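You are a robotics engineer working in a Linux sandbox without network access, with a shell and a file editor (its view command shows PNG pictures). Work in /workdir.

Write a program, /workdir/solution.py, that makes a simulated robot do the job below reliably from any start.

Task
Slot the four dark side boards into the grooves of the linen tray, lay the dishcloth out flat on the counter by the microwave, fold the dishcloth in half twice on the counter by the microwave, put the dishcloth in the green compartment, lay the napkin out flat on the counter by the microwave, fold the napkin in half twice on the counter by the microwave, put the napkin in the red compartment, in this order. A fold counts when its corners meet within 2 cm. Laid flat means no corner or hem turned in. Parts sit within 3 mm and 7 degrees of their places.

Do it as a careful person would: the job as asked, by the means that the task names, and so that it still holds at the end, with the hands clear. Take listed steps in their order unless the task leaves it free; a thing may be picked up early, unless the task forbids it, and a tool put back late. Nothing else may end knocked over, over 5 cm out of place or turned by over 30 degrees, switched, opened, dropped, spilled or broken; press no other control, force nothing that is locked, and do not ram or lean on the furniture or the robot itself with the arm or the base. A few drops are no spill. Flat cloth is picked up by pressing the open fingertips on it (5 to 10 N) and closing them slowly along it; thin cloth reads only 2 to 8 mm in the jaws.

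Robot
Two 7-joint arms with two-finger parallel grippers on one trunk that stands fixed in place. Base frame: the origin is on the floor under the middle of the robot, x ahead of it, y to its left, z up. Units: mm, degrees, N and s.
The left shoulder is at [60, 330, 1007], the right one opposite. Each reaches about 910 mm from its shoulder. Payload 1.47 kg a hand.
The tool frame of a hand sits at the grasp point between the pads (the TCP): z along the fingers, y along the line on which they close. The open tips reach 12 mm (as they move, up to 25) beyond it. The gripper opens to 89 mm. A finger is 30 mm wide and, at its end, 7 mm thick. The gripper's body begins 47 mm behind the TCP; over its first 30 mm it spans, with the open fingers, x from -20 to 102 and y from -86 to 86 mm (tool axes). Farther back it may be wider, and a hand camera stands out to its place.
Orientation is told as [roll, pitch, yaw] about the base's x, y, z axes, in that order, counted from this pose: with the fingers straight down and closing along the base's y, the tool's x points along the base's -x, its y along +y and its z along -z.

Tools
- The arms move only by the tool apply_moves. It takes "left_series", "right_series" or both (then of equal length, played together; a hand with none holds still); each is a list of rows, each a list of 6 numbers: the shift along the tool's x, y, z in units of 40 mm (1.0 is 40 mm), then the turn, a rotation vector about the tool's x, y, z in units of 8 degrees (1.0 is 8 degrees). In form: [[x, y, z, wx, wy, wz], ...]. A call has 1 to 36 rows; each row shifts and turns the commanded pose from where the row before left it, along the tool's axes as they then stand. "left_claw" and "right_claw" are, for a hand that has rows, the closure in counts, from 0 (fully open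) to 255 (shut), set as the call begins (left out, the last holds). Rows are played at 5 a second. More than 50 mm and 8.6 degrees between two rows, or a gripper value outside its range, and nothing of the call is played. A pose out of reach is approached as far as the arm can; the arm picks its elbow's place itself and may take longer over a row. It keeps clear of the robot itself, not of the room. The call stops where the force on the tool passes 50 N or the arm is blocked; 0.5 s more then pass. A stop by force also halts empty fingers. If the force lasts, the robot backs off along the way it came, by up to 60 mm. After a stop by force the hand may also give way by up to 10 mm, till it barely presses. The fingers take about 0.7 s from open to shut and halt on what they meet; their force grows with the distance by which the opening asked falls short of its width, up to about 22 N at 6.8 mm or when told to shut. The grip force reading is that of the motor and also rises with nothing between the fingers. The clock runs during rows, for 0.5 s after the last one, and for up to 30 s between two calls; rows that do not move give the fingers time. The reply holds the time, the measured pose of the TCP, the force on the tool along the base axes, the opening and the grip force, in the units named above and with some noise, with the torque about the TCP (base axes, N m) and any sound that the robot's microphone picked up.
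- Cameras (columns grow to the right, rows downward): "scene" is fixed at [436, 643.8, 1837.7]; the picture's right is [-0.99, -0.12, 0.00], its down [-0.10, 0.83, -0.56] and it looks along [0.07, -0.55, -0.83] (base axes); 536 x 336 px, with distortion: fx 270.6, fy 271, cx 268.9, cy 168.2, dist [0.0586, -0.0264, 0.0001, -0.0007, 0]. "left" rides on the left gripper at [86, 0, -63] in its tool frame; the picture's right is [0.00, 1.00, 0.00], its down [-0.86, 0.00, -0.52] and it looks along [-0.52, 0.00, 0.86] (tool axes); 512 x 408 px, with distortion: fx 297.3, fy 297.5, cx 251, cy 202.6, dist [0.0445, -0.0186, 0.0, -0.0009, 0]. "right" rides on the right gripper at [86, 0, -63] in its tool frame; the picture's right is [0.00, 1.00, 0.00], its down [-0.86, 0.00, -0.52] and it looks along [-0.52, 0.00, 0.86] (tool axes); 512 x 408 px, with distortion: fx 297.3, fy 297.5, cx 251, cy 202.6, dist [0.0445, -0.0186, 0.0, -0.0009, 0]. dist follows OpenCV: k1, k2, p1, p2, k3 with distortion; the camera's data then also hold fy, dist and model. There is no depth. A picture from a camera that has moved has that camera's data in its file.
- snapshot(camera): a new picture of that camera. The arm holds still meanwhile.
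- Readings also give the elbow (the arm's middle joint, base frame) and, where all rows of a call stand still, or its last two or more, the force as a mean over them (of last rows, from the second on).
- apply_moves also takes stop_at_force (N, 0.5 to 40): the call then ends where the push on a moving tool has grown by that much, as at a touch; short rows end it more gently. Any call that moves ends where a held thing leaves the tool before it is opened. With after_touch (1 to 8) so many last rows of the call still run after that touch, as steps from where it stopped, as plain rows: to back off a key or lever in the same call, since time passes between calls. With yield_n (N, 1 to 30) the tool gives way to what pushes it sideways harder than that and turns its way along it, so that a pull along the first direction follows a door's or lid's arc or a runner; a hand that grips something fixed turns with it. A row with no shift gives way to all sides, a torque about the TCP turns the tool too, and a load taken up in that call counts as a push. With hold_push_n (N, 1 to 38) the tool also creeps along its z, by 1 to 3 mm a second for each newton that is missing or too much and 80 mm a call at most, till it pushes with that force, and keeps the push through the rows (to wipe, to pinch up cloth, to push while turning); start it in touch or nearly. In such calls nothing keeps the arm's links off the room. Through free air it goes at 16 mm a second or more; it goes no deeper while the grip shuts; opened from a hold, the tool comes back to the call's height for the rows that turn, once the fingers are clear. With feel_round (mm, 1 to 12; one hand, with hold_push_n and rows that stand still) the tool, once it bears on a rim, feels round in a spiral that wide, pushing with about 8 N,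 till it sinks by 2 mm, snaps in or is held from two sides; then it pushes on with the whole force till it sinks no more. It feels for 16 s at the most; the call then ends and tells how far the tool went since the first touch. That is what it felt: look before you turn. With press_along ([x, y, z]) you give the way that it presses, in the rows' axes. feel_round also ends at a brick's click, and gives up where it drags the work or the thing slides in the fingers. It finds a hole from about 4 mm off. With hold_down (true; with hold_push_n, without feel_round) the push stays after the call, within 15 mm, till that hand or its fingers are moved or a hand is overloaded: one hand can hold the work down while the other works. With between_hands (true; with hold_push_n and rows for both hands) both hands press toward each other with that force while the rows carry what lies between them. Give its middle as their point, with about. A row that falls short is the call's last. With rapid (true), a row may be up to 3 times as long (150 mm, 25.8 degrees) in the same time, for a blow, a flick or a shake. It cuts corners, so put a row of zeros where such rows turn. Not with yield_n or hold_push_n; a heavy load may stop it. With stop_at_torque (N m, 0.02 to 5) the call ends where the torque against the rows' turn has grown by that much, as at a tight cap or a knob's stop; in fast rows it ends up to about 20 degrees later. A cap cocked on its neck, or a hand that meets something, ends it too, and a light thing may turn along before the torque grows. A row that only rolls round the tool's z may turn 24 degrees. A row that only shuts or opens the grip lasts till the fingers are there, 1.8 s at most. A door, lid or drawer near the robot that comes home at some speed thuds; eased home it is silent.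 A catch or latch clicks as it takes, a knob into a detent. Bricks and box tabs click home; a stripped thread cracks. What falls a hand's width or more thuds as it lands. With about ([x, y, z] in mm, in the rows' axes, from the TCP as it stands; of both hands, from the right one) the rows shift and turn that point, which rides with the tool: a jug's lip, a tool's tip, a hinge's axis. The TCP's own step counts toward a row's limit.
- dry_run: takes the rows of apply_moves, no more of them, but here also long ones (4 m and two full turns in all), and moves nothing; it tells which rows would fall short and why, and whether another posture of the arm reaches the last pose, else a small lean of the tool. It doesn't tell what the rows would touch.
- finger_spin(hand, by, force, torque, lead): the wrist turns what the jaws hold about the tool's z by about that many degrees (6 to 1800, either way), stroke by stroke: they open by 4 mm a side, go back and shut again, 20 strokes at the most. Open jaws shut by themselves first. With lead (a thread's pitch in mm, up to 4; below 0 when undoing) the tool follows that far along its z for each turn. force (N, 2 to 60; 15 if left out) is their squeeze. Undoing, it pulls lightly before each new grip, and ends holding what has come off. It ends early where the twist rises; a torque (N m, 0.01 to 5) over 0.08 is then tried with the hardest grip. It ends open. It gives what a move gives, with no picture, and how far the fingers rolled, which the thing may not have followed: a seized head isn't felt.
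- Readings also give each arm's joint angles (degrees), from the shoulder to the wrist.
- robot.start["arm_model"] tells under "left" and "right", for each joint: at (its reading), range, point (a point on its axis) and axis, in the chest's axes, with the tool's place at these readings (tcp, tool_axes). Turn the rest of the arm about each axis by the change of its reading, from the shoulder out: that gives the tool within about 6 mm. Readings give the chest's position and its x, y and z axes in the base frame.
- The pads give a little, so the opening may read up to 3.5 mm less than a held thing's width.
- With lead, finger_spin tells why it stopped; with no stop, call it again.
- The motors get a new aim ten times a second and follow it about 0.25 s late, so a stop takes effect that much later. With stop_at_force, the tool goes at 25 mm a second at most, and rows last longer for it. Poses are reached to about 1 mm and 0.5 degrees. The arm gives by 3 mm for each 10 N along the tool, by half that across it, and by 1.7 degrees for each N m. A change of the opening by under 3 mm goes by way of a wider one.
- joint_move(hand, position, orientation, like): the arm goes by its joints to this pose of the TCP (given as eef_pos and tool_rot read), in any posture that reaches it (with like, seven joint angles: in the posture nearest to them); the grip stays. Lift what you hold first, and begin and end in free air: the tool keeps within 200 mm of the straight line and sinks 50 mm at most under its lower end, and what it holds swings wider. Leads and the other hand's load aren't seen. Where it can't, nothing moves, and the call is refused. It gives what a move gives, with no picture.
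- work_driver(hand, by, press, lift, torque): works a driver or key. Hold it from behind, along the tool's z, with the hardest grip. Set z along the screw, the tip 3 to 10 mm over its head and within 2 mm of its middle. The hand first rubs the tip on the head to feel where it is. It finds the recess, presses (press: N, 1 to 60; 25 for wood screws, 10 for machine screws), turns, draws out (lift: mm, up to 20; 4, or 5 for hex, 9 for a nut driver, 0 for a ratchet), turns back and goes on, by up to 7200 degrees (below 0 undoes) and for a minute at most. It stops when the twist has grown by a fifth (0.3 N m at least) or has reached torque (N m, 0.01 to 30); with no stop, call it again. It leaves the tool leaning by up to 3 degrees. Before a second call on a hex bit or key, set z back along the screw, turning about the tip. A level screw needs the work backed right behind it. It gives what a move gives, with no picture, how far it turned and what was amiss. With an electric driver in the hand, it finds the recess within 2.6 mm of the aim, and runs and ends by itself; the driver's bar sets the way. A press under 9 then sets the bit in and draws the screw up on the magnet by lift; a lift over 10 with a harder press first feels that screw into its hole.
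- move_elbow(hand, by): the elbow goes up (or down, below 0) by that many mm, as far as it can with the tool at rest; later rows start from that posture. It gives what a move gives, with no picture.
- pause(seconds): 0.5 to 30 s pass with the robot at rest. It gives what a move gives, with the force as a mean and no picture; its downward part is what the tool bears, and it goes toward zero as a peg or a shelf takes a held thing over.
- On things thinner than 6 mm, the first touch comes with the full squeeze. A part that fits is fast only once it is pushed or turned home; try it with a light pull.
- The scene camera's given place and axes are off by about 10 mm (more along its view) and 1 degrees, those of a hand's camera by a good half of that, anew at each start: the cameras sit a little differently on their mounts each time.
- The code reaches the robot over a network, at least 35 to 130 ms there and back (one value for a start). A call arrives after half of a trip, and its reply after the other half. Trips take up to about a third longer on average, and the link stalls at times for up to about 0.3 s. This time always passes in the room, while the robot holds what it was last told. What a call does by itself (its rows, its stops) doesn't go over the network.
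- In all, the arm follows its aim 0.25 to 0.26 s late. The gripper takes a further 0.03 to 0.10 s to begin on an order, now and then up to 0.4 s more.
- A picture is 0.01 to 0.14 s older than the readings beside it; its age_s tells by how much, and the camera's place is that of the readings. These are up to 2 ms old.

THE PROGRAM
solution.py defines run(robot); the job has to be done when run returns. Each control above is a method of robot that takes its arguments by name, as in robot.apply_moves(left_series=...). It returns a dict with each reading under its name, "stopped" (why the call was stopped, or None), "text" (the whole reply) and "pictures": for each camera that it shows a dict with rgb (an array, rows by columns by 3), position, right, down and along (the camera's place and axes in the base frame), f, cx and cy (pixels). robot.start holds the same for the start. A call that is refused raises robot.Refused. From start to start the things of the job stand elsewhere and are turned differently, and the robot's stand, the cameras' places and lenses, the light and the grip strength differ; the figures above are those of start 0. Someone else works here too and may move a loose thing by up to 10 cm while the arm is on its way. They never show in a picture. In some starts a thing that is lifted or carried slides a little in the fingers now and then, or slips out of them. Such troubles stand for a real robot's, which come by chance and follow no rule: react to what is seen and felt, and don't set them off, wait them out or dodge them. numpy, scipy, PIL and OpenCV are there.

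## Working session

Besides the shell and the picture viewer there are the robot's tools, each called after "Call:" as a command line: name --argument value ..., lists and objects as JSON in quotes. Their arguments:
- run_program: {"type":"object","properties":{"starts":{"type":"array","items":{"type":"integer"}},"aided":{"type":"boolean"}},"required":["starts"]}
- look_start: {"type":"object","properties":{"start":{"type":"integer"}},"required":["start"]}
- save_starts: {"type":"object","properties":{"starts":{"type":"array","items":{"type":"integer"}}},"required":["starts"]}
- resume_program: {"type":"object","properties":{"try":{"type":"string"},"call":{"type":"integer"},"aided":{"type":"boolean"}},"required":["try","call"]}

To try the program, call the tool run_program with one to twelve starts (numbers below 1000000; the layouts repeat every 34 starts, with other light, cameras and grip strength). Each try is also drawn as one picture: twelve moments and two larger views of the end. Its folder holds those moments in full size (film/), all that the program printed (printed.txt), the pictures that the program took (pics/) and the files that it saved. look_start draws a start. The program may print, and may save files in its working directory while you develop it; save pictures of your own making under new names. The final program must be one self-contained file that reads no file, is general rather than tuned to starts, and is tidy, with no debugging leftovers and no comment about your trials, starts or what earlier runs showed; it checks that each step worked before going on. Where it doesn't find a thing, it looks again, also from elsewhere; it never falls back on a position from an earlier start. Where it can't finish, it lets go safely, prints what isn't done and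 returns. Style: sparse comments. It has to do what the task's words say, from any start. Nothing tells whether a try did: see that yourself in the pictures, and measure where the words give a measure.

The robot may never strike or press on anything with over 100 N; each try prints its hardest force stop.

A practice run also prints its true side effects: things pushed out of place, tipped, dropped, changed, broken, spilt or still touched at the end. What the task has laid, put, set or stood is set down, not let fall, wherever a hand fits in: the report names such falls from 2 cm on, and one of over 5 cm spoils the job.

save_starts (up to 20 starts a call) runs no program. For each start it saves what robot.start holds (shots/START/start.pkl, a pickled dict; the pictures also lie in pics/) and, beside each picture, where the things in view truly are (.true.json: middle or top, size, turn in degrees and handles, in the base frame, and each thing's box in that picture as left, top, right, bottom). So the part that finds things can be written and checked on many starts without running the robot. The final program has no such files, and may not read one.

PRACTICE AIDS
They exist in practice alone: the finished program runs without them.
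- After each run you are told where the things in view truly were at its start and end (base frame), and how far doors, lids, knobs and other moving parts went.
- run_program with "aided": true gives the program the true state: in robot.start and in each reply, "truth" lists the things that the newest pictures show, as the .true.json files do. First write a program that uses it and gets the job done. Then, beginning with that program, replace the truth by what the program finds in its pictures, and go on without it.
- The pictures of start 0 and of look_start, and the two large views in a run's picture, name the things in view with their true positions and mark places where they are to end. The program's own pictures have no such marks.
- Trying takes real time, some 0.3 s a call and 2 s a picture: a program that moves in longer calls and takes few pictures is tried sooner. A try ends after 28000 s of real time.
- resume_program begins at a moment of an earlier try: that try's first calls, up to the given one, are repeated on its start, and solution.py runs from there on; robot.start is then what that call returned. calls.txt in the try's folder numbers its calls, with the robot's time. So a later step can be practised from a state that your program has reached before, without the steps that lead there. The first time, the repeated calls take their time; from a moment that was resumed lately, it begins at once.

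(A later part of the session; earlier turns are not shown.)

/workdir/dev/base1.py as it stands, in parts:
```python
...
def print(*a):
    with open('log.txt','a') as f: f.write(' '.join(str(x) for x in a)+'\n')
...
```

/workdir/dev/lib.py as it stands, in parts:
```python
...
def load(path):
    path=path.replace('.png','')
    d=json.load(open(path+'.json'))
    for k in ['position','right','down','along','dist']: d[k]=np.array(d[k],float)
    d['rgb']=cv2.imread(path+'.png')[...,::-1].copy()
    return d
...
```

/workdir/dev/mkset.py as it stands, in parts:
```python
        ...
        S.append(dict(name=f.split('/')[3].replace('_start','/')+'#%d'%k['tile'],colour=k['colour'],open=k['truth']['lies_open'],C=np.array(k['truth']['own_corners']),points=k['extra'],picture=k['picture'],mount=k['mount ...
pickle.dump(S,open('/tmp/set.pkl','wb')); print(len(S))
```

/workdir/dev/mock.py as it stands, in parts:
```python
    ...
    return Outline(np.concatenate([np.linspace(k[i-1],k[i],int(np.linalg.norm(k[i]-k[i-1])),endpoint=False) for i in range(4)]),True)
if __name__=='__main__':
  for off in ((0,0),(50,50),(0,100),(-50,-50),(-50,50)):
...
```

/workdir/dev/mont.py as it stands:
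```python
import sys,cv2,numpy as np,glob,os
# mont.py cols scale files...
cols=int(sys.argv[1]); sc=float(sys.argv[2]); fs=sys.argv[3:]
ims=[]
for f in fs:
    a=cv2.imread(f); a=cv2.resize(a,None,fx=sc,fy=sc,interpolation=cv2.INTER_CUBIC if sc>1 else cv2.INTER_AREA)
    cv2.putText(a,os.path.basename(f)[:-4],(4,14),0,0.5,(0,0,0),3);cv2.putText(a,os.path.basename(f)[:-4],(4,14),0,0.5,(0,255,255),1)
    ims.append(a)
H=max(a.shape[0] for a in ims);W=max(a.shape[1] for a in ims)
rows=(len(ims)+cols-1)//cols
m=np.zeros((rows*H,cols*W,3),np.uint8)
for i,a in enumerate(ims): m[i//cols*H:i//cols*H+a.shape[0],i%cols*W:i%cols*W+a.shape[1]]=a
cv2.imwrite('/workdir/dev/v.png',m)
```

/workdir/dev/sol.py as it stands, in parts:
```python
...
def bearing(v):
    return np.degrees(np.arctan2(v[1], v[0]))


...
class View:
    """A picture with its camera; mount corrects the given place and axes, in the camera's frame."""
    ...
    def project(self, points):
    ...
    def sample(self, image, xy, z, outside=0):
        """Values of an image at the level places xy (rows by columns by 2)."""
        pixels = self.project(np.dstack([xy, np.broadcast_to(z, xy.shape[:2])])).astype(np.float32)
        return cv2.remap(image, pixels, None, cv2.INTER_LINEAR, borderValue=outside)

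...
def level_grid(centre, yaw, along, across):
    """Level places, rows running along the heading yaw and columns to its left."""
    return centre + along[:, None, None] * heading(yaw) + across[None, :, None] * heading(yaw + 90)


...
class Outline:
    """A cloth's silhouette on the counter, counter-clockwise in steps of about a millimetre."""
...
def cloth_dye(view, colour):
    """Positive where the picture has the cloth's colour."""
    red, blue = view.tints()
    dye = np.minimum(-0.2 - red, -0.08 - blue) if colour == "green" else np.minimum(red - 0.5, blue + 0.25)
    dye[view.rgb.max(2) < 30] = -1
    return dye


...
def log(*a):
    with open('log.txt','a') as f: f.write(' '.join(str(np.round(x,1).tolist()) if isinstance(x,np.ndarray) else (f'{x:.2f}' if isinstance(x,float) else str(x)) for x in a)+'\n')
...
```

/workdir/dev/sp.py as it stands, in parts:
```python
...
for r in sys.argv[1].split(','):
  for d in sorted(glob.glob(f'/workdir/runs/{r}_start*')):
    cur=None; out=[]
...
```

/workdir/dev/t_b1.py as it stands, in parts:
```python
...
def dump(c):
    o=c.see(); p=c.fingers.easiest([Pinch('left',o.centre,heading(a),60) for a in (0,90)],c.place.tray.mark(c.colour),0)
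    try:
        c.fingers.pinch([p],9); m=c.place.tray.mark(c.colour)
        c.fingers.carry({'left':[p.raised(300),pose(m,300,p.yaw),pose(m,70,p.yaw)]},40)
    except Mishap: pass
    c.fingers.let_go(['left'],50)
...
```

View /workdir/dev/v.png

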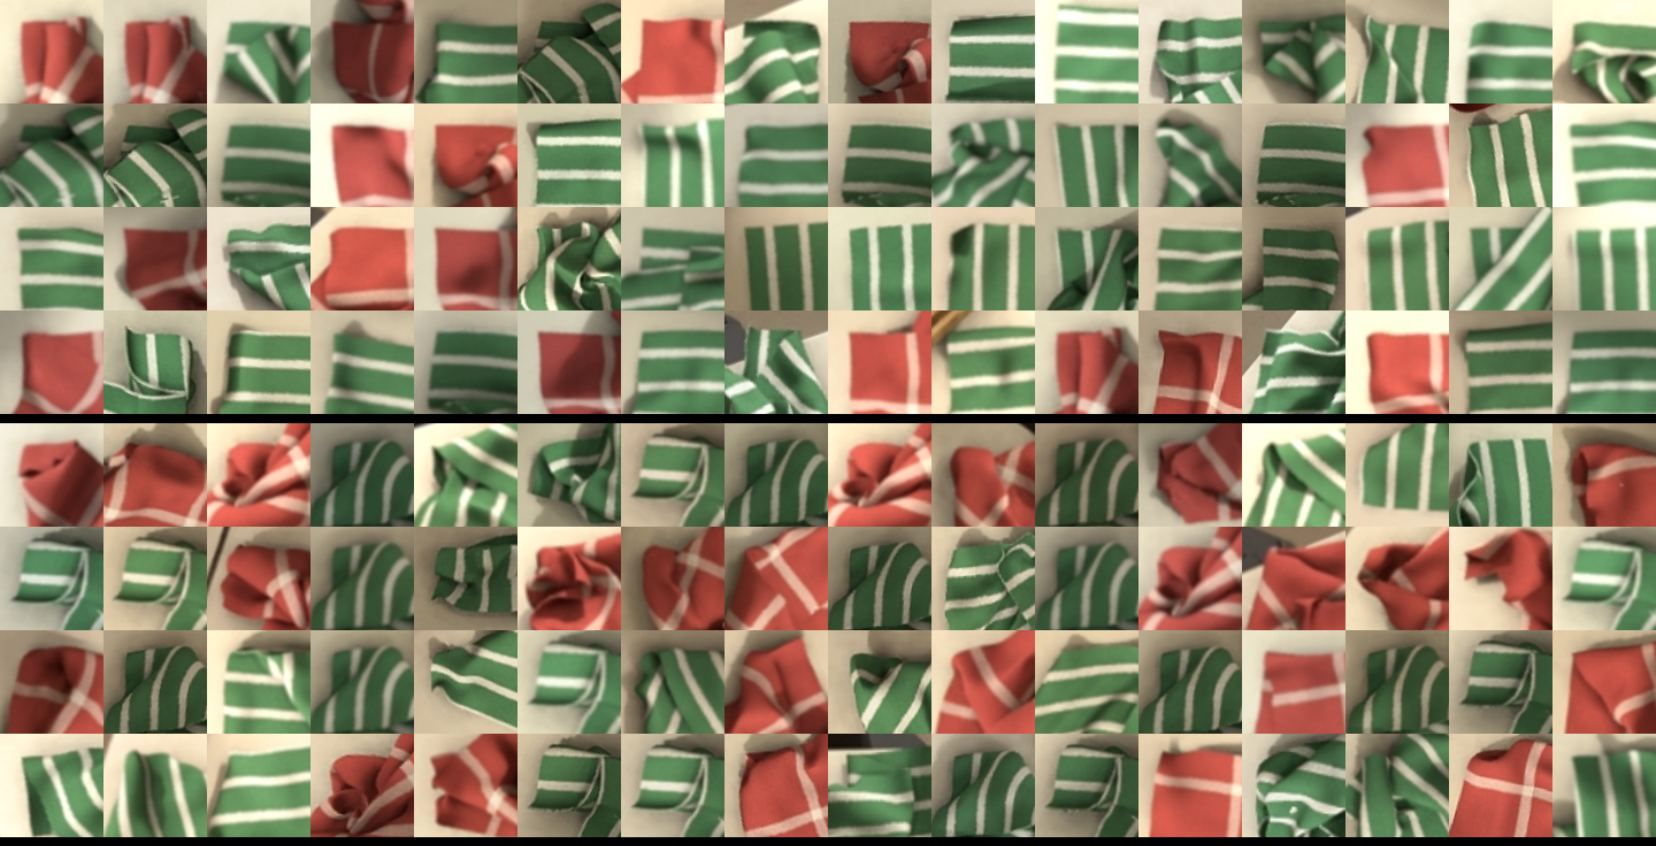

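```bash
cd /workdir && cat > /tmp/feat.py <<'P'
import sys,pickle,os; sys.path.insert(0,'/workdir/dev'); os.chdir('/tmp')
from sol import *
S=pickle.load(open('/tmp/set.pkl','rb')); R=[]
ax=np.arange(-24,60.)
for n,s in enumerate(S):
    if s['open']>0.92: continue
    o=Outline(s['points'],True); v=View(s['picture'],s['mount'])
    lg=np.log(cv2.GaussianBlur(v.rgb.astype(np.float32),(0,0),0.6)+10); dye=cloth_dye(v,s['colour']); hull=cv2.convexHull(o.polygon)
    px=v.project(np.c_[o.points,np.full(len(o.points),912)]); m=cv2.fillPoly(np.zeros(dye.shape,np.uint8),[px.round().astype(np.int32)],1)
    L=lg.mean(2); ref=np.median(L[(m>0)&(dye>0)])
    for c in o.corners:
        e=np.linalg.norm(s['C'][:,:2]-c.xy,axis=1).min()
        g=level_grid(c.xy,bearing(c.inward)-45,ax,ax); l=v.sample(L,g,912)-ref; ins=v.sample(m.astype(np.float32),g,912)>0.5; d=v.sample(dye,g,912)
        dist=cv2.distanceTransform(ins.astype(np.uint8),cv2.DIST_L2,3)-cv2.distanceTransform((~ins).astype(np.uint8),cv2.DIST_L2,3)
        r=np.hypot(ax[:,None],ax[None]); gu,gv=np.gradient(cv2.GaussianBlur(l,(0,0),1)); mag=np.hypot(gu,gv)+1e-6
        f=dict(ang=min(abs(c.angle-88),60)/22,obt=np.clip(c.angle-95,0,60)/22,acu=np.clip(80-c.angle,0,60)/22,blunt=min(c.blunt,8),rmin=np.log(min(*c.runs,70)),rmax=np.log(min(max(c.runs),100)),red=s['colour']=='red')
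        def mean(a,k): return a[k].mean() if k.any() else 0
        for R_ in (25,45):
            k=(dist>3)&(r<R_)
            f['slant%d'%R_]=np.log(mean(np.abs(2*gu*gv)/mag,k)+.002); f['mag%d'%R_]=np.log(mean(mag,k)+.002)
            f['minor%d'%R_]=np.log(min(mean(np.abs(gu),k),mean(np.abs(gv),k))+.002)
            f['dark%d'%R_]=np.percentile(l[k],5) if k.any() else 0; f['spread%d'%R_]=np.percentile(l[k],45)-np.percentile(l[k],2) if k.any() else 0
            f['white%d'%R_]=np.sqrt(mean(d<0,k))
        k1=(dist<-3)&(dist>-8)&(r<40); k2=(dist<-16)&(dist>-24)&(r<50)
        f['shadow']=np.clip(mean(l,k2)-mean(l,k1),-.1,.3); f['shmin']=np.clip(np.median(l[k2])-np.percentile(l[k1],15),-.1,.5) if k1.any() and k2.any() else 0
        f['shsd']=np.log(l[k1].std()+.01) if k1.any() else 0
        f['hull']=np.log(max(cv2.pointPolygonTest(hull,tuple(map(float,o.points[c.index])),True),0)+2)
        f['far']=np.linalg.norm(c.xy-o.centre)/100; f['rel']=np.linalg.norm(c.xy-o.centre)/np.sqrt(o.area); f['span']=np.linalg.norm(o.points-c.xy,axis=1).max()/100
        ideal=(ax[:,None]>0)&(ax[None]>0)
        for R_ in (12,25,50): f['fit%d'%R_]=np.log(mean(ideal!=ins,r<R_)+.01)
        f['near']=np.log(min([np.linalg.norm(k.xy-c.xy) for k in o.corners if k is not c]+[150])+10)
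        R.append((n,e,c.score,f))
pickle.dump(R,open('/tmp/feat.pkl','wb'))
P
python3 /tmp/feat.py; cat > /tmp/fit.py <<'P'
import pickle,numpy as np
from scipy.optimize import minimize
S=[dict(name=s['name'],colour=s['colour'],C=s['C']-[*s['table']['xy'],0]) for s in pickle.load(open('/tmp/set.pkl','rb'))]; R=[r for r in pickle.load(open('/tmp/feat.pkl','rb')) if not 14<r[1]<24]
C=np.array([s['C'] for s in S]); sim=(np.abs(C[:,None]-C).max((2,3))<22).sum(1)
names=list(R[0][3]); X=np.array([[float(r[3][k]) for k in names] for r in R]); y=np.array([r[1]<20 for r in R])*1.; w=1/np.sqrt(sim[[r[0] for r in R]]); sc=np.array([r[2] for r in R])
fold=np.array([hash(S[r[0]]['name'].split('#')[0])%4 for r in R]); mu,sd=X.mean(0),X.std(0); Z=(X-mu)/sd
def lr(A,y,w):
    A=np.c_[A,np.ones(len(A))]; b=np.zeros(A.shape[1])
    for _ in range(12):
        p=1/(1+np.exp(-A@b)); b-=np.linalg.solve((A.T*(w*p*(1-p)))@A+np.eye(len(b)),A.T@(w*(p-y))+b)
    return b
def cv(A):
    p=np.zeros(len(y))
    for k in range(4): b=lr(A[fold!=k],y[fold!=k],w[fold!=k]); p[fold==k]=1/(1+np.exp(-A[fold==k]@b[:-1]-b[-1]))
    return p
def ll(p): return -(w*(y*np.log(p+1e-9)+(1-y)*np.log(1-p+1e-9))).sum()/w.sum()
def rep(p):
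    o=np.argsort(-p); tp=np.cumsum((w*y)[o]); pr=tp/np.cumsum(w[o]); return [round(pr[np.searchsorted(tp,q*tp[-1])],2) for q in(.3,.5,.7,.8,.9)]
if __name__=='__main__':
  print('old',ll(cv(np.c_[np.sqrt(sc),sc])),rep(sc),y.sum(),len(y)); print('all',ll(cv(Z)),rep(cv(Z))); sel=[]
  for _ in range(10):
    j=min((j for j in range(len(names)) if j not in sel),key=lambda j:ll(cv(Z[:,sel+[j]]))); sel.append(j); p=cv(Z[:,sel]); print(names[j],round(ll(p),3),rep(p))
  b=lr(Z[:,sel],y,w); print({names[j]:round(v/sd[j],2) for j,v in zip(sel,b)})
P
python3 /tmp/fit.py | sed 's/np.float64//g'
```

```text
old 0.43429329460007576 [(0.85), (0.75), (0.66), (0.61), (0.52)] 1482.0 4603
all 0.3215868449847222 [(0.95), (0.93), (0.84), (0.78), (0.67)]
fit50 0.399 [(0.86), (0.79), (0.72), (0.66), (0.55)]
white45 0.383 [(0.86), (0.79), (0.75), (0.68), (0.58)]
shmin 0.371 [(0.91), (0.84), (0.75), (0.69), (0.6)]
far 0.36 [(0.93), (0.89), (0.78), (0.71), (0.57)]
obt 0.35 [(0.9), (0.89), (0.8), (0.72), (0.61)]
blunt 0.345 [(0.93), (0.91), (0.8), (0.72), (0.61)]
acu 0.336 [(0.92), (0.89), (0.83), (0.75), (0.63)]
red 0.332 [(0.94), (0.9), (0.84), (0.76), (0.63)]
shsd 0.33 [(0.95), (0.91), (0.85), (0.77), (0.64)]
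mag25 0.328 [(0.94), (0.91), (0.85), (0.78), (0.63)]
{'fit50': (-1.27), 'white45': (-5.61), 'shmin': (-1.72), 'far': (1.15), 'obt': (-0.96), 'blunt': (-0.46), 'acu': (2.2), 'red': (-0.97), 'shsd': (-0.56), 'mag25': (0.39)}
```

```bash
cd /workdir && cat > /tmp/e.py <<'P'
import glob,pickle,numpy as np
OFF={**{k:(50,50) for k in (3,7,8,12,20,23,25)},**{k:(-50,50) for k in (5,15,30)},14:(-50,-50),33:(0,100)}
for d in sorted(glob.glob('/workdir/runs/04[39]_start*')):
    s=int(d.split('start')[-1]); fs=sorted(glob.glob(d+'/k*.pkl'))
    if not fs: continue
    t=pickle.load(open(fs[0],'rb'))['tray']; print(d[-11:],(t['xy']-OFF.get(s%34,(0,0))-[360,270]).round(1),round(t['z'],1),round(t['yaw'],1),[l.split()[1] for l in open(d+'/log.txt') if l.startswith('  edge')],end=' | ')
P
python3 /tmp/e.py; sed -n '/def scoop/,/raise Mishap("the hem/p' dev/keep045/h_fingers.py | tail -14; grep -n "LEAN" dev/keep045/h_fingers.py | head -2; grep -E "pressed|MISHAP|^down|^corner|regrip|^tray" runs/049_start37/log.txt | sed -E 's/ rt [0-9]+ \[[^]]*\]//; s/ q \[.*//; s/  +/ /g' | head -32 | cut -c1-120
```

```text
043_start34 [0.8 0.2] 909.8 0.1 ['0.85', '0.83'] | 043_start35 [ 0.1 -0. ] 909.3 -0.0 ['0.89', '0.82'] | 043_start37 [1.3 0.2] 909.9 0.0 ['0.85', '0.79'] | 043_start39 [ 1.4 -0.6] 910.1 0.1 ['0.83', '0.88'] | 043_start43 [ 0.3 -0.5] 910.4 -0.0 ['0.86', '0.86'] | 043_start48 [-0.7 -1.2] 911.4 -0.0 ['0.87', '0.88'] | 043_start56 [ 0.1 -1.1] 910.2 -0.0 ['0.86', '0.82'] | 043_start67 [0.6 0.4] 910.0 -0.2 ['0.85', '0.82'] | 049_start15 [-0.1 -0.7] 910.0 -0.2 ['0.85', '0.84'] | /049_start2 [-0.  -0.2] 910.2 -0.0 ['0.90', '0.82'] | 049_start22 [-0.5 -0.5] 910.1 0.0 ['0.83', '0.78'] | 049_start26 [ 1.1 -0.5] 910.0 0.0 ['0.90', '0.85'] | 049_start34 [-0.4  0.1] 909.9 -0.1 ['0.85', '0.82']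 | 049_start35 [-0.8  0.1] 910.2 -0.1 ['0.88', '0.82'] | 049_start37 [-3.7  0.2] 910.5 -0.7 ['0.83', '0.79'] | 049_start39 [ 1.5 -0.6] 910.1 -0.0 ['0.83', '0.87'] | 049_start48 [ 2.  -0.7] 910.4 -0.2 ['0.86', '0.87'] | 049_start56 [-0.1 -1.1] 910.0 0.0 ['0.87', '0.81'] | 049_start67 [ 0.7 -0.4] 910.3 -0.1 ['0.81', '0.82'] | /049_start7 [ 0.1 -1.6] 910.3 0.1 ['0.89', '0.87'] | 
        def go(*stages, **options):
            self.move({hand: [lifting(hand, *stage) for stage in stages] for hand in HANDS}, **options)

        self.move({hand: shifted(lifting(hand, 0, 76, 0, 170), (0, 50 * SIDE[hand])) for hand in HANDS}, step=70, grip=76)
        go((0, 76, 10, 45), (-30, 76, 18, 5), (-30, 76, 3, 3), step=[45, 15, 12], rest=1)
        watch(self, "under")  #D
        go(*[(slope, 76, 2) for slope in range(-20, 61, 10)])
        for gape in (48, 28, 12, 0):
            go((90 - Clamp.LEAN, gape), grip=gape)
        watch(self, "shut")  #D
        if not all(map(self.holds, HANDS)):
            go((60, 40, 0, 5), (60, 40, 25, 30), (60, 40, 10, 120), step=30, grip=40)
            raise Mishap("the hem was missed")
68:    LEAN, CANTS = 27.0, {"left": 6.0, "right": 20.0}
74:    def tips(cls, hand, xy, rise, way, lean=LEAN):
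corner [-0.6 -0.1 -4.7 0. -0.2 -0. ] r t 47.90 F [0.7, 0.0, 0.3] w 6.00 27.30
down [ 0.4 0.1 0. -0. 0.1 -0.1] r t 51.40 F [-1.0, -1.4, 4.4] w 6.00 26.70
pressed -0.3 r t 56.90 F [-0.1, 0.1, 0.1] w 0.10 21.80
tray [552.8, -94.5] 0.02
corner [ 0.1 0.5 -3.1 -0.2 -0. -0.1] r t 79.70 F [0.7, -0.2, -0.1] w 6.10 27.20
down [-0.2 1. 0.2 -0.2 0.2 -0.1] r t 83.40 F [0.9, 1.2, 2.2] w 6.10 27.10
pressed -0.3 r t 88.50 F [-0.3, 0.5, 0.7] w 0.00 23.20
tray [553.3, -94.7] 0.01
corner [-1. -0.2 -3.9 -0.3 -0. -0.3] r t 109.40 F [-0.2, 1.4, -0.3] w 6.10 26.90
down [-0.2 -0.6 -0.4 -0. -0.2 -0.1] r t 113.00 F [-0.2, -0.2, 3.1] w 6.10 26.90
pressed -0.5 r t 118.10 F [0.0, -0.3, 0.4] w 0.00 22.60
tray [552.5, -95.7] 0.27
corner [-0.5 0.1 -4.9 0.2 0.1 0.1] r t 135.50 F [-0.1, -0.5, -1.1] w 6.00 27.50
down [ 0.8 0.5 0.3 0.4 0. -0.2] r t 139.40 F [0.9, 0.8, 0.9] w 6.00 26.60
pressed -0.2 r t 144.20 F [0.5, -1.2, 1.7] w 0.40 23.20
tray [552.6, -95.5] 0.32
MISHAP stopped in row 10 (right hand): the arm was blocked; the commanded pose is now the measured one
MISHAP the pinch came up empty
MISHAP stopped in row 1 (left hand): the held thing left the tool; the commanded pose is now the measured one
tray [552.6, -97.0] 0.32
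```

```bash
cd /workdir && python3 dev/mont.py 4 0.8 runs/049_start37/w11.jpg runs/049_start37/w01.jpg runs/049_start37/tile22.jpg runs/049_start15/w09.jpg; grep -E " w laid" runs/049_*/log.txt | sed -E 's/runs.049_start//; s/.log.txt: +w laid//' | sed -E 's/\[\[[0-9].*\]\] \[([0-9.]+, [0-9.]+)\] /\1 /' | tr '\n' ';'; grep -B3 -A3 "arm was blocked" runs/049_start37/log.txt | cut -c1-200 | head -8
```

```text
15 3.2, 2.3 [[0, 1, 1], [-1, 0, 0]] [1, 0];15 3.3, 3.9 [[1, -3, -1], [0, 2, 0]] [3, 2];2 3.1, 3.0 [[0, -1, 0], [-1, 0, 1]] [3, 3];22 2.3, 4.1 [[0, 1, -1], [0, 0, 1]] [1, 1];22 3.9, 3.2 [[0, 0, 0], [1, 0, 0]] [2, 1];22 1.4, 2.2 [[0, 0, 0], [-1, 0, 0]] [1, 3];34 2.2, 2.6 [[0, 0, 0], [0, 0, -1]] [5, 1];34 4.0, 3.9 [[0, 1, 0], [0, 0, 0]] [3, 2];35 1.7, 2.4 [[0, 0, 0], [1, 0, 0]] [8, 9];35 3.1, 10.0 [[-1, 0, 0], [0, 0, 1]] [8, 1];37 3.1, 4.5 [[-1, 1, 0], [-1, 3, 4]] [1, 5];37 3.2, 4.0 [[0, 0, -1], [-1, 1, 0]] [1, 1];39 2.7, 2.7 [[-1, 0, 0], [1, 1, 0]] [1, 2];39 4.1, 3.9 [[0, 0, -1], [0, 0, -1]] [3, 1];48 2.3, 8.4 [[0, 0, -1], [1, 0, 1]] [1, 3];48 2.7, 3.0 [[0, 0, 0], [1, -1, -1]] [2, 2];7 2.7, 2.8 [[0, -1, -1], [1, 0, 0]] [5, 3];shut l t 235.70 rt 739 [523.9, 432.1, 936.1, 253.7, 1.7, -0.5] F [-2.8, 0.0, 7.7] w 2.90 6.60 q [13, 2, -26, 120, 2, 56, 60]
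see#5 t 242.10 38637 [[437, 450, 911], [436, 254, 917], [685, 182, 911], [439, 174, 911]] 0.53 950 
  do spread 0.07 [[687.0, 177.0], [438.0, 177.0], -1.0]
STOP 245.80 stopped in row 10 (right hand): the arm was blocked; the commanded pose is now the measured one
MISHAP stopped in row 10 (right hand): the arm was blocked; the commanded pose is now the measured one
see#6 t 253.90 38546 [[437, 450, 911], [436, 254, 917], [685, 182, 911], [439, 174, 911]] 0.53 950 
  do spread 0.02 [[564.0, 336.0], [438.0, 177.0], -1.0]
shut l t 266.30 rt 821 [549.7, 315.2, 937.0, 159.6, -0.1, -1.1] F [-0.2, 2.0, 7.6] w 7.60 18.00 q [-11, 6, 13, 115, 0, 59, -19]
```

View /workdir/dev/v.png

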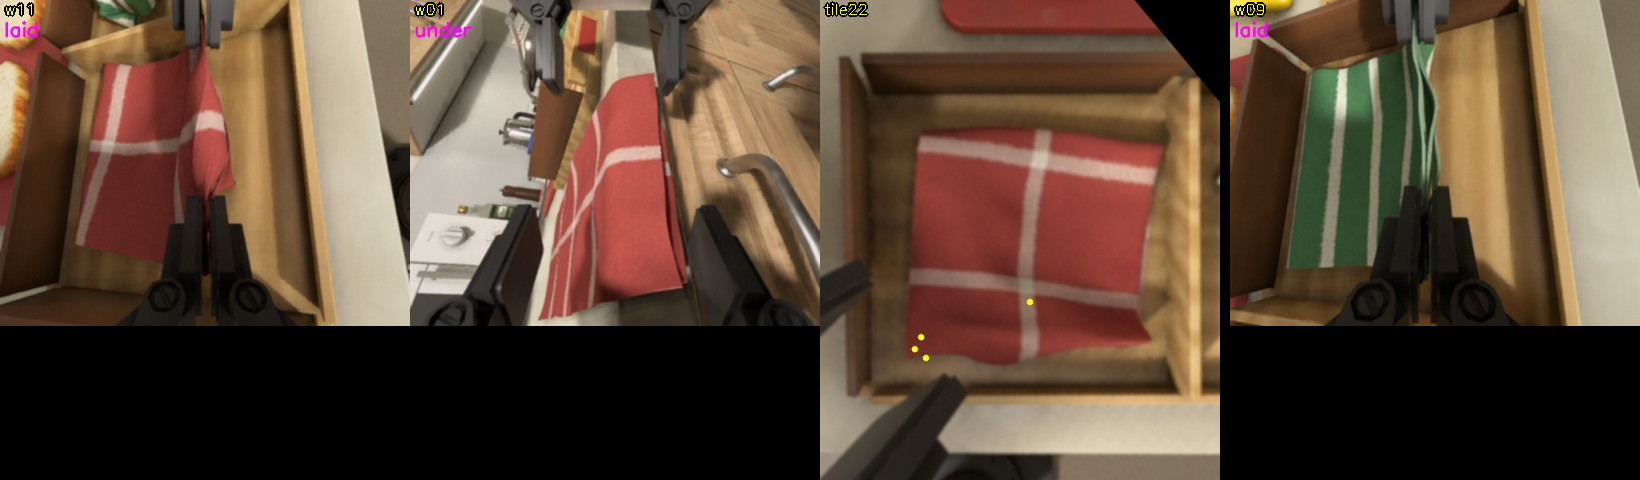

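```bash
cd /workdir && cat > dev/fs.py <<'P'
import sys,glob,re,ast,numpy as np
# fs.py runs : fold statistics in table coordinates
OFF={**{k:(50,50) for k in (3,7,8,12,20,23,25)},**{k:(-50,50) for k in (5,15,30)},14:(-50,-50),33:(0,100)}
out=[]; f=lambda v:','.join('%d'%x for x in v)
for r in sys.argv[1].split(','):
  for d in sorted(glob.glob(f'/workdir/runs/{r}_start*')):
    s=int(d.split('start')[-1]); o=np.array([*OFF.get(s%34,(0,0)),0])+[360,270,910]; rec=None; st=0
    for l in open(d+'/log.txt'):
        m=re.match(r'(see|final)#(\d+) .*?(\[\[.*\]\]) ([0-9.]+) \d+ ?(.*)',l)
        if m:
            C=np.array(ast.literal_eval(m.group(3)))-o; n=m.group(2); g=m.group(5).replace('GAP','G').replace(' ','/')
            if st==3: rec.append('|| '+g+' '+' '.join(f(C[i]-C[FL]) for i in (NL,NR,FR))); st=4
            if m.group(1)=='final' and st>=4: rec.append('F '+g); st=0
        elif l.startswith('  ends'):
            e=np.array(ast.literal_eval(l[7:])); NL,NR,FL,FR=[np.argmax(C[:,:2]@w) for w in((-1,1),(-1,-1),(1,1),(1,-1))]
            rec=['N' if np.linalg.norm(C[NL]-C[NR])>290 else 'D',r[1:]+'/%d#%s'%(s,n),'L%d'%np.linalg.norm(e[0]-e[1])]; out.append(rec); st=1
        elif l.startswith('  hem'):
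            w=[float(x) for x in l.split()[2:]]
            if 'left' in l: hl=w
            else: hr=w
        elif l.startswith('  w shut'):
            w=re.search(r'\]\] (\[.*?\])|None (\[.*?\])',l); w=(w.group(1) or w.group(2)).replace(' ','')
            if st==1: rec.append('far %s %s near %s %s h%s/%s w%s'%(f(C[FL][:2]),f(C[NL]-C[FL]),f(C[FR]),f(C[NR]-C[FR]),f(hl[2:3]),f(hr[2:3]),w)); st=2
            elif st==4: rec.append('h%s/%s w%s'%(f(hl[2:3]),f(hr[2:3]),w)); st=5
        elif l.startswith('  w laid') and st==2: st=3
for r in sorted(out): print(*r)
P
python3 dev/fs.py 045,049
```

```text
D 45/15#10 L279 far 270,-56 3,-2,1 near -13,-52,-1 0,4,0 h16/21 w[3.2,2.6] || G4/4 1,3,0 -1,3,3 1,0,2 h17/26 w[4.5,4.1] F G4/9
D 45/15#23 L285 far 280,-66 -23,33,-5 near -8,-52,-12 -18,0,-2 h20/18 w[3.2,0.1] ||  50,75,8 26,55,0 115,-7,6
D 45/2#16 L274 far 257,-54 1,4,2 near -23,-60,-14 9,2,3 h22/23 w[3.4,3.1] || G4/47 22,42,3 17,22,1 29,28,5 h14/27 w[1.8,3.9] F 
D 45/22#12 L271 far 246,-67 13,16,0 near -17,-55,-20 -2,9,15 h17/24 w[1.8,10.2] ||  8,39,3 12,41,3 100,-53,3
D 45/26#5 L270 far 262,-48 4,3,2 near -23,-54,-4 7,1,3 h24/17 w[2.5,3.9] || G4/13 6,6,0 -2,1,9 -4,4,4 h21/21 w[4.0,11.1] F G4/30
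D 45/34#21 L284 far 275,-45 -15,-8,3 near -19,-52,1 -1,9,5 h21/24 w[1.9,1.8] || G4/19 12,-11,4 -4,-6,13 0,-10,7 h21/28 w[4.1,2.6] F G4/20
D 45/34#5 L272 far 252,-50 9,1,1 near -21,-69,-24 4,11,18 h19/24 w[9.2,4.2] || G4/66 16,44,0 7,32,11 53,-11,2 h25/23 w[2.6,7.0] F 
D 45/35#10 L270 far 255,-52 5,4,4 near -4,-60,-27 -11,10,16 h17/22 w[1.5,3.8] || G4/83 38,74,0 31,66,0 76,13,4
D 45/37#9 L273 far 259,-53 4,2,2 near -21,-61,-15 -1,1,12 h23/17 w[2.2,4.9] || G4/46 26,35,0 -5,1,5 11,1,4
D 45/39#23 L279 far 263,-44 -7,-4,2 near -15,-67,-23 -7,21,9 h17/23 w[2.2,3.0] ||  90,154,6 25,118,0 141,8,1
D 45/39#8 L271 far 260,-56 7,6,3 near -24,-54,-6 10,1,4 h21/21 w[4.5,8.0] || G4/16 8,14,-1 1,12,6 2,15,3 h16/24 w[3.8,9.1] F G4/33
D 45/48#21 L285 far 275,-50 6,6,6 near -15,-36,4 8,1,-1 h21/24 w[2.9,2.2] || G4/15 -1,10,-4 5,8,10 7,10,9 h30/27 w[3.2,2.9] F 
D 45/48#6 L278 far 267,-46 -1,2,4 near -14,-53,2 -3,6,1 h23/20 w[2.2,2.4] || G4/15 7,8,-7 9,11,-3 13,7,-6 h24/19 w[4.4,4.8] F G4/19
D 45/56#6 L276 far 264,-54 -7,2,3 near -20,-59,-1 -3,6,1 h23/22 w[2.9,3.8] || G4/16 8,7,-4 -1,16,2 3,7,0 h26/32 w[2.0,3.4] F 
D 45/7#20 L283 far 280,-47 -10,1,-3 near 0,-39,-13 -14,5,14 h14/20 w[2.1,2.5] ||  27,31,7 -1,10,3 112,-83,15 h24/23 w[3.0,3.3] F 
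D 45/7#5 L279 far 262,-49 -5,0,2 near -22,-67,-3 -3,6,0 h26/23 w[2.7,3.3] || G4/7 5,3,-5 5,5,1 7,-1,-2 h20/19 w[6.8,4.3] F G4/12
D 49/15#4 L275 far 261,-40 -3,1,3 near -21,-44,-4 -3,3,2 h22/21 w[4.2,2.8] || G4/21 12,17,-5 1,16,1 11,17,-2 h27/31 w[6.3,4.5] F G4/25
D 49/2#4 L271 far 260,11 4,3,2 near -22,4,-14 6,5,10 h19/19 w[3.1,3.9] || G4/9 0,4,-1 -2,3,6 -6,-2,2
D 49/22#4 L276 far 264,12 1,1,1 near -20,10,1 7,-2,7 h21/22 w[2.8,4.3] || G4/14 5,6,-3 1,-2,8 0,6,5 h25/34 w[5.2,3.6] F G4/11
D 49/26#4 L274
D 49/34#10 L272 far 258,6 6,5,3 near -24,3,-13 3,-1,17 h17/22 w[2.6,2.6] || G4/22 2,11,-1 7,9,19 2,6,12 h17/25 w[4.0,4.4] F G4/18
D 49/35#15 L279 far 271,16 -7,-3,7 near -25,11,-3 2,6,6 h22/25 w[3.7,2.4] || G4/16 3,-5,-7 2,0,9 -1,-5,7 h28/21 w[3.1,10.5] F G4/44
D 49/39#4 L277 far 266,-41 -3,-2,3 near -19,-49,1 -1,2,2 h20/20 w[2.5,2.7] || G4/10 2,-1,-3 1,7,3 2,4,0 h19/28 w[6.3,3.9] F G4/12
D 49/48#17 L282 far 261,66 -1,-1,8 near -5,47,-7 -18,15,14 h25/18 w[2.3,8.6] || G4/28 4,1,2 -4,-4,21 9,-13,-3 h15/19 w[3.8,4.1] F G4/26
D 49/7#4 L279 far 272,-37 -14,1,5 near -14,-36,5 -11,-9,0 h26/21 w[2.7,3.8] || G4/24 18,9,-8 0,-5,0 14,9,-4 h31/30 w[4.9,5.2]
N 45/2#29 L286 far 269,-45 -1,1,0 near -10,-53,-15 -13,5,7 h20/18 w[1.5,2.4] ||  95,158,16 42,76,27 177,-65,41
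N 45/56#19 L282 far 276,-61 -16,28,-4 near -7,-49,-13 -16,-2,-5 h16/19 w[0.8,2.5]
N 45/56#32 L278 far 260,-51 -1,5,22 near -14,-52,-26 0,7,8 h13/19 w[3.4,3.2] || G4/69 23,63,-7 17,57,-7 40,57,-6 h13/21 w[4.1,2.1] F G4/75
N 49/22#23 L280 far 265,14 2,1,0 near -9,-14,-25 -9,25,5 h16/22 w[1.4,3.3] ||  36,111,2 35,111,3 129,-43,9
N 49/37#14 L281 far 252,-50 3,3,2 near -17,-42,-26 -7,3,1 h9/9 w[3.1,4.5] || G4/17 4,11,0 -7,6,12 -6,2,5 h20/20 w[3.2,4.4] F G4/78
```

```bash
cd /workdir && wc -l parts/*.py && cat parts/a_core.py
```

```text
  251 parts/a_core.py
  102 parts/b_tray.py
   60 parts/c_boardsee.py
  158 parts/d_clothsee.py
   15 parts/e_counter.py
  113 parts/f_survey.py
  182 parts/g_boards.py
  241 parts/h_fingers.py
  304 parts/i_linen.py
 1426 total
"""Build the linen tray, then flatten, fold and stow the dishcloth and the napkin."""
import contextlib
import itertools

import cv2
import numpy as np
from scipy import ndimage
from scipy.optimize import least_squares
from scipy.spatial.transform import Rotation

HANDS = ("left", "right")
SIDE = {"left": 1, "right": -1}
OTHER = {"left": "right", "right": "left"}
FINGERS_DOWN = np.diag([-1.0, 1.0, -1.0])
OPEN = 88.7
TIP = 24.5
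WRIST_BACK, WRIST_ASIDE, ARM_SPAN = 247.0, 76.0, 636.0

DISC_GAP, DISC_RADIUS, TRAY_FLOOR = 194.0, 30.0, 16.0
BOARD_LENGTH, BOARD_THICK, BOARD_HEIGHT, BOARD_TOP = 180.0, 6.0, 54.0, 59.0
TRAY_HALF = np.array([102.0, 203.0])
CLOTH_SIDES = {"green": 284.0, "red": 296.0}
CLOTH_SIDE, BITE, OVERHANG = 290.0, 33.0, 24.0
GROOVES = [(95, -98, 90), (95, 98, 90), (-2, 194, 0), (-2, -194, 0)]


class Failure(Exception):
    """A step that cannot be completed."""


class Mishap(Exception):
    """A move that went wrong and can be tried again."""


def unit(v):
    return np.asarray(v, float) / max(np.linalg.norm(v), 1e-9)


def heading(degrees):
    return np.array([np.cos(np.radians(degrees)), np.sin(np.radians(degrees))])


def bearing(v):
    return np.degrees(np.arctan2(v[1], v[0]))


def nearest(angle, to, period=360):
    return to + (angle - to + period / 2) % period - period / 2


def pose(xy, z, yaw, lean=(0, 0)):
    """TCP place, unwrapped yaw, and the level direction in which the fingers lean (degrees)."""
    return np.array([xy[0], xy[1], z, yaw, lean[0], lean[1]], float)


def shifted(p, xy=(0, 0), z=0.0):
    return p + pose(xy, z, 0)


def lean_matrix(lean):
    return Rotation.from_rotvec([lean[1], -lean[0], 0], degrees=True).as_matrix()


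def axes(p):
    return lean_matrix(p[4:]) @ Rotation.from_euler("z", p[3], degrees=True).as_matrix() @ FINGERS_DOWN


def pose_of(place, frame, near_yaw):
    z = frame[:, 2]
    lean = np.degrees(np.arctan2(np.hypot(z[0], z[1]), -z[2])) * unit(z[:2])
    spin = lean_matrix(lean).T @ frame @ FINGERS_DOWN
    return pose(place, place[2], nearest(bearing(spin[:, 0]), near_yaw), lean)


def row_between(a, b):
    frame = axes(a)
    turn = Rotation.from_matrix(frame.T @ axes(b)).as_rotvec(degrees=True)
    return np.r_[frame.T @ (b[:3] - a[:3]) / 40, turn / 8].tolist()


class View:
    """A picture with its camera; mount corrects the given place and axes, in the camera's frame."""

    def __init__(self, picture, mount=(0,) * 6):
        self.picture = picture
        self.rgb = picture["rgb"]
        given = Rotation.from_matrix(np.array([picture[k] for k in ("right", "down", "along")]).T)
        self.origin = np.array(picture["position"]) + given.apply(mount[:3])
        self.frame = (given * Rotation.from_rotvec(mount[3:], degrees=True)).as_matrix()
        self.lens = np.array([[picture["f"], 0, picture["cx"]],
                              [0, picture.get("fy", picture["f"]), picture["cy"]], [0, 0, 1]])
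        self.dist = np.array(picture.get("dist", np.zeros(5)), float)

    def rays(self, pixels):
        flat = cv2.undistortPoints(np.asarray(pixels, float).reshape(-1, 1, 2), self.lens, self.dist)[:, 0]
        return np.c_[flat, np.ones(len(flat))] @ self.frame.T

    def on_level(self, pixels, z):
        rays = self.rays(pixels)
        return self.origin[:2] + rays[:, :2] * ((z - self.origin[2]) / np.minimum(rays[:, 2:], -1e-3))

    def project(self, points):
        local = (np.asarray(points, float) - self.origin) @ self.frame
        depth = np.maximum(local[..., 2], 1e-3)
        x, y = local[..., 0] / depth, local[..., 1] / depth
        r = np.minimum(x * x + y * y, 2.0)
        k1, k2, p1, p2, k3 = self.dist
        gain = 1 + r * (k1 + r * (k2 + r * k3))
        x, y = np.clip(x, -3, 3), np.clip(y, -3, 3)
        u = x * gain + 2 * p1 * x * y + p2 * (r + 2 * x * x)
        v = y * gain + 2 * p2 * x * y + p1 * (r + 2 * y * y)
        return np.stack([u, v], -1) * np.diag(self.lens)[:2] + self.lens[:2, 2]

    def sample(self, image, xy, z, outside=0):
        """Values of an image at the level places xy (rows by columns by 2)."""
        pixels = self.project(np.dstack([xy, np.broadcast_to(z, xy.shape[:2])])).astype(np.float32)
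        return cv2.remap(image, pixels, None, cv2.INTER_LINEAR, borderValue=outside)

    def tints(self):
        """Log ratios of red and of blue to green."""
        light = np.log(cv2.GaussianBlur(self.rgb.astype(np.float32), (0, 0), 0.6) + 6)
        return light[..., 0] - light[..., 1], light[..., 2] - light[..., 1]


class Arms:
    """Moves the hands through absolute poses and keeps the latest readings."""

    def __init__(self, robot):
        self.robot = robot
        self.reading = robot.start
        self.mount = {hand: np.zeros(6) for hand in HANDS}
        chest = np.array(robot.start["chest position"])
        self.shoulder = {hand: chest + robot.start["arm_model"][hand]["point"][0] for hand in HANDS}
        self.aim = {hand: self.measured(hand) for hand in HANDS}
        self.opening = {hand: self.width(hand) for hand in HANDS}

    def measured(self, hand):
        place = self.reading[hand + "_eef_pos"]
        turn = Rotation.from_euler("xyz", self.reading[hand + "_tool_rot"], degrees=True)
        wound = SIDE[hand] * (self.reading[hand + "_joint angles"][6] + 180)
        return pose_of(place, turn.as_matrix() @ FINGERS_DOWN, bearing(self.outward(hand, place)) + wound)

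    def width(self, hand):
        return self.reading[hand + "_grip_width"]

    def force(self, hand):
        return np.array(self.reading[hand + "_force"])

    def span(self, hand, p):
        """Distance from the shoulder to the wrist that the pose needs."""
        z = axes(p)[:, 2]
        arm = p[:3] - WRIST_BACK * z - self.shoulder[hand]
        return np.hypot(arm @ z, np.linalg.norm(arm - (arm @ z) * z) - WRIST_ASIDE)

    def outward(self, hand, xy):
        return unit(xy[:2] - self.shoulder[hand][:2])

    def reaching(self, hand, p, way=None, most=70):
        """The pose with the least added lean that brings it within reach."""
        if self.span(hand, p) <= ARM_SPAN:
            return p
        way = self.outward(hand, p) if way is None else way
        options = [p + pose((0, 0), 0, 0, way * lean) for lean in range(max(0, int(most - np.linalg.norm(p[4:]))) + 1)]
        return min(options, key=lambda q: max(self.span(hand, q), ARM_SPAN))

    def move(self, paths, step=100, turn=22, grip=None, rest=0, **options):
        """Play the hands' waypoints together; returns why it stopped early, or None."""
        paths = {hand: [self.reaching(hand, p) for p in np.atleast_2d(path)] for hand, path in paths.items()}
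        tracks = {hand: [self.aim[hand]] for hand in paths}
        for leg in range(max(map(len, paths.values()))):
            goals = {hand: path[min(leg, len(path) - 1)] for hand, path in paths.items()}
            gaps = np.array([goals[hand] - tracks[hand][-1] for hand in paths])
            shift = np.linalg.norm(gaps[:, :3], axis=1).max() / (step[leg] if np.ndim(step) else step)
            swing = (np.abs(gaps[:, 3]) + np.linalg.norm(gaps[:, 4:], axis=1)).max() / turn
            count = int(np.ceil(max(shift, swing, 0.5)))
            for hand in paths:
                tracks[hand] += list(np.linspace(tracks[hand][-1], goals[hand], count + 1)[1:])
        for hand, track in tracks.items():
            track += [track[-1]] * rest
            if grip is not None:
                self.opening[hand] = grip
                options[hand + "_claw"] = int(np.clip(round(255 * (1 - grip / OPEN)), 0, 255))
        done, rows = 0, len(track) - 1
        while done < rows:
            parts = {hand: [self.aim[hand]] + track[done + 1:done + 37] for hand, track in tracks.items()}
            stopped = self.play(parts, options)
            if not stopped:
                done += 36
            elif "left the tool" in stopped and all(self.opening[hand] for hand in parts):
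                done += max(1, np.argmin(sum(np.linalg.norm(part[1:] - self.aim[hand], axis=1)
                                             for hand, part in parts.items())))
            else:
                return stopped
        return None

    def play(self, tracks, options):
        series = {hand + "_series": [row_between(a, b) for a, b in zip(track, track[1:])]
                  for hand, track in tracks.items()}
        rows = np.concatenate(list(series.values()))
        if np.linalg.norm(rows[:, :3], axis=1).max() > 1.24 or np.linalg.norm(rows[:, 3:], axis=1).max() > 1.06:
            series["rapid"] = True
        self.reading = self.robot.apply_moves(**series, **options)
        stopped = self.reading["stopped"]
        for hand, track in tracks.items():
            short = np.linalg.norm(self.measured(hand) - track[-1]) > 12 + 1.2 * np.linalg.norm(self.force(hand))
            if short and not stopped: say(self, hand, "SHORT %s" % track[-1].round().tolist())  #D
            self.aim[hand] = self.measured(hand) if short or stopped else track[-1]
        if stopped and "as was asked" not in stopped: log("STOP", self.reading["clock"], stopped)  #D
        return stopped

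    def grip(self, hands, opening, rest=0):
        return self.move({hand: self.aim[hand] for hand in hands}, grip=opening, rest=rest)

    def untwist(self, hand):
        """Bring an elbow that has wandered sideways back over the arm."""
        joints = self.reading[hand + "_joint angles"]
        if abs(joints[2]) > 30 or joints[5] < 0:
            with contextlib.suppress(self.robot.Refused):
                self.reading = self.robot.joint_move(
                    hand=hand, position=self.reading[hand + "_eef_pos"], orientation=self.reading[hand + "_tool_rot"],
                    like=[0, 0, 0, 90, 0, 90, joints[6]])
                self.aim[hand] = self.measured(hand)
            say(self, hand, "untwisted %s" % [round(q) for q in joints])  #D

    def settle(self, hand, goal, point, within=0.3):
        """Nudge the hand until a point that rides with it is level with where the goal would put it."""
        local = axes(goal).T @ (point - goal[:3])
        for _ in range(4):
            now = self.measured(hand)
            gap = (point - now[:3] - axes(now) @ local)[:2]
            if np.linalg.norm(gap) < within:
                break
            self.move({hand: shifted(self.aim[hand], gap)})

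    def look(self, camera):
        return dbg_look(self, camera)  #D
        return View(self.robot.snapshot(camera=camera)["pictures"][camera], self.mount[camera])

    def viewpoint(self, hand, target, distance, yaw, lean, right=0.0, down=-0.15):
        """A reachable pose that shows the target above the fingers in the hand's picture."""
        start = View(self.robot.start["pictures"][hand])
        turn = Rotation.from_euler("xyz", self.robot.start[hand + "_tool_rot"], degrees=True)
        tool = turn.as_matrix() @ FINGERS_DOWN
        sight = tool.T @ (start.origin - self.robot.start[hand + "_eef_pos"]
                          + distance * start.frame @ unit([right, down, 1]))
        options = []
        for extra in range(0, 41, 2):
            p = pose((0, 0), 0, yaw, lean + extra * self.outward(hand, target))
            p[:3] = target - axes(p) @ sight
            options.append(p)
        return min(options, key=lambda q: max(self.span(hand, q), ARM_SPAN - 15))
```

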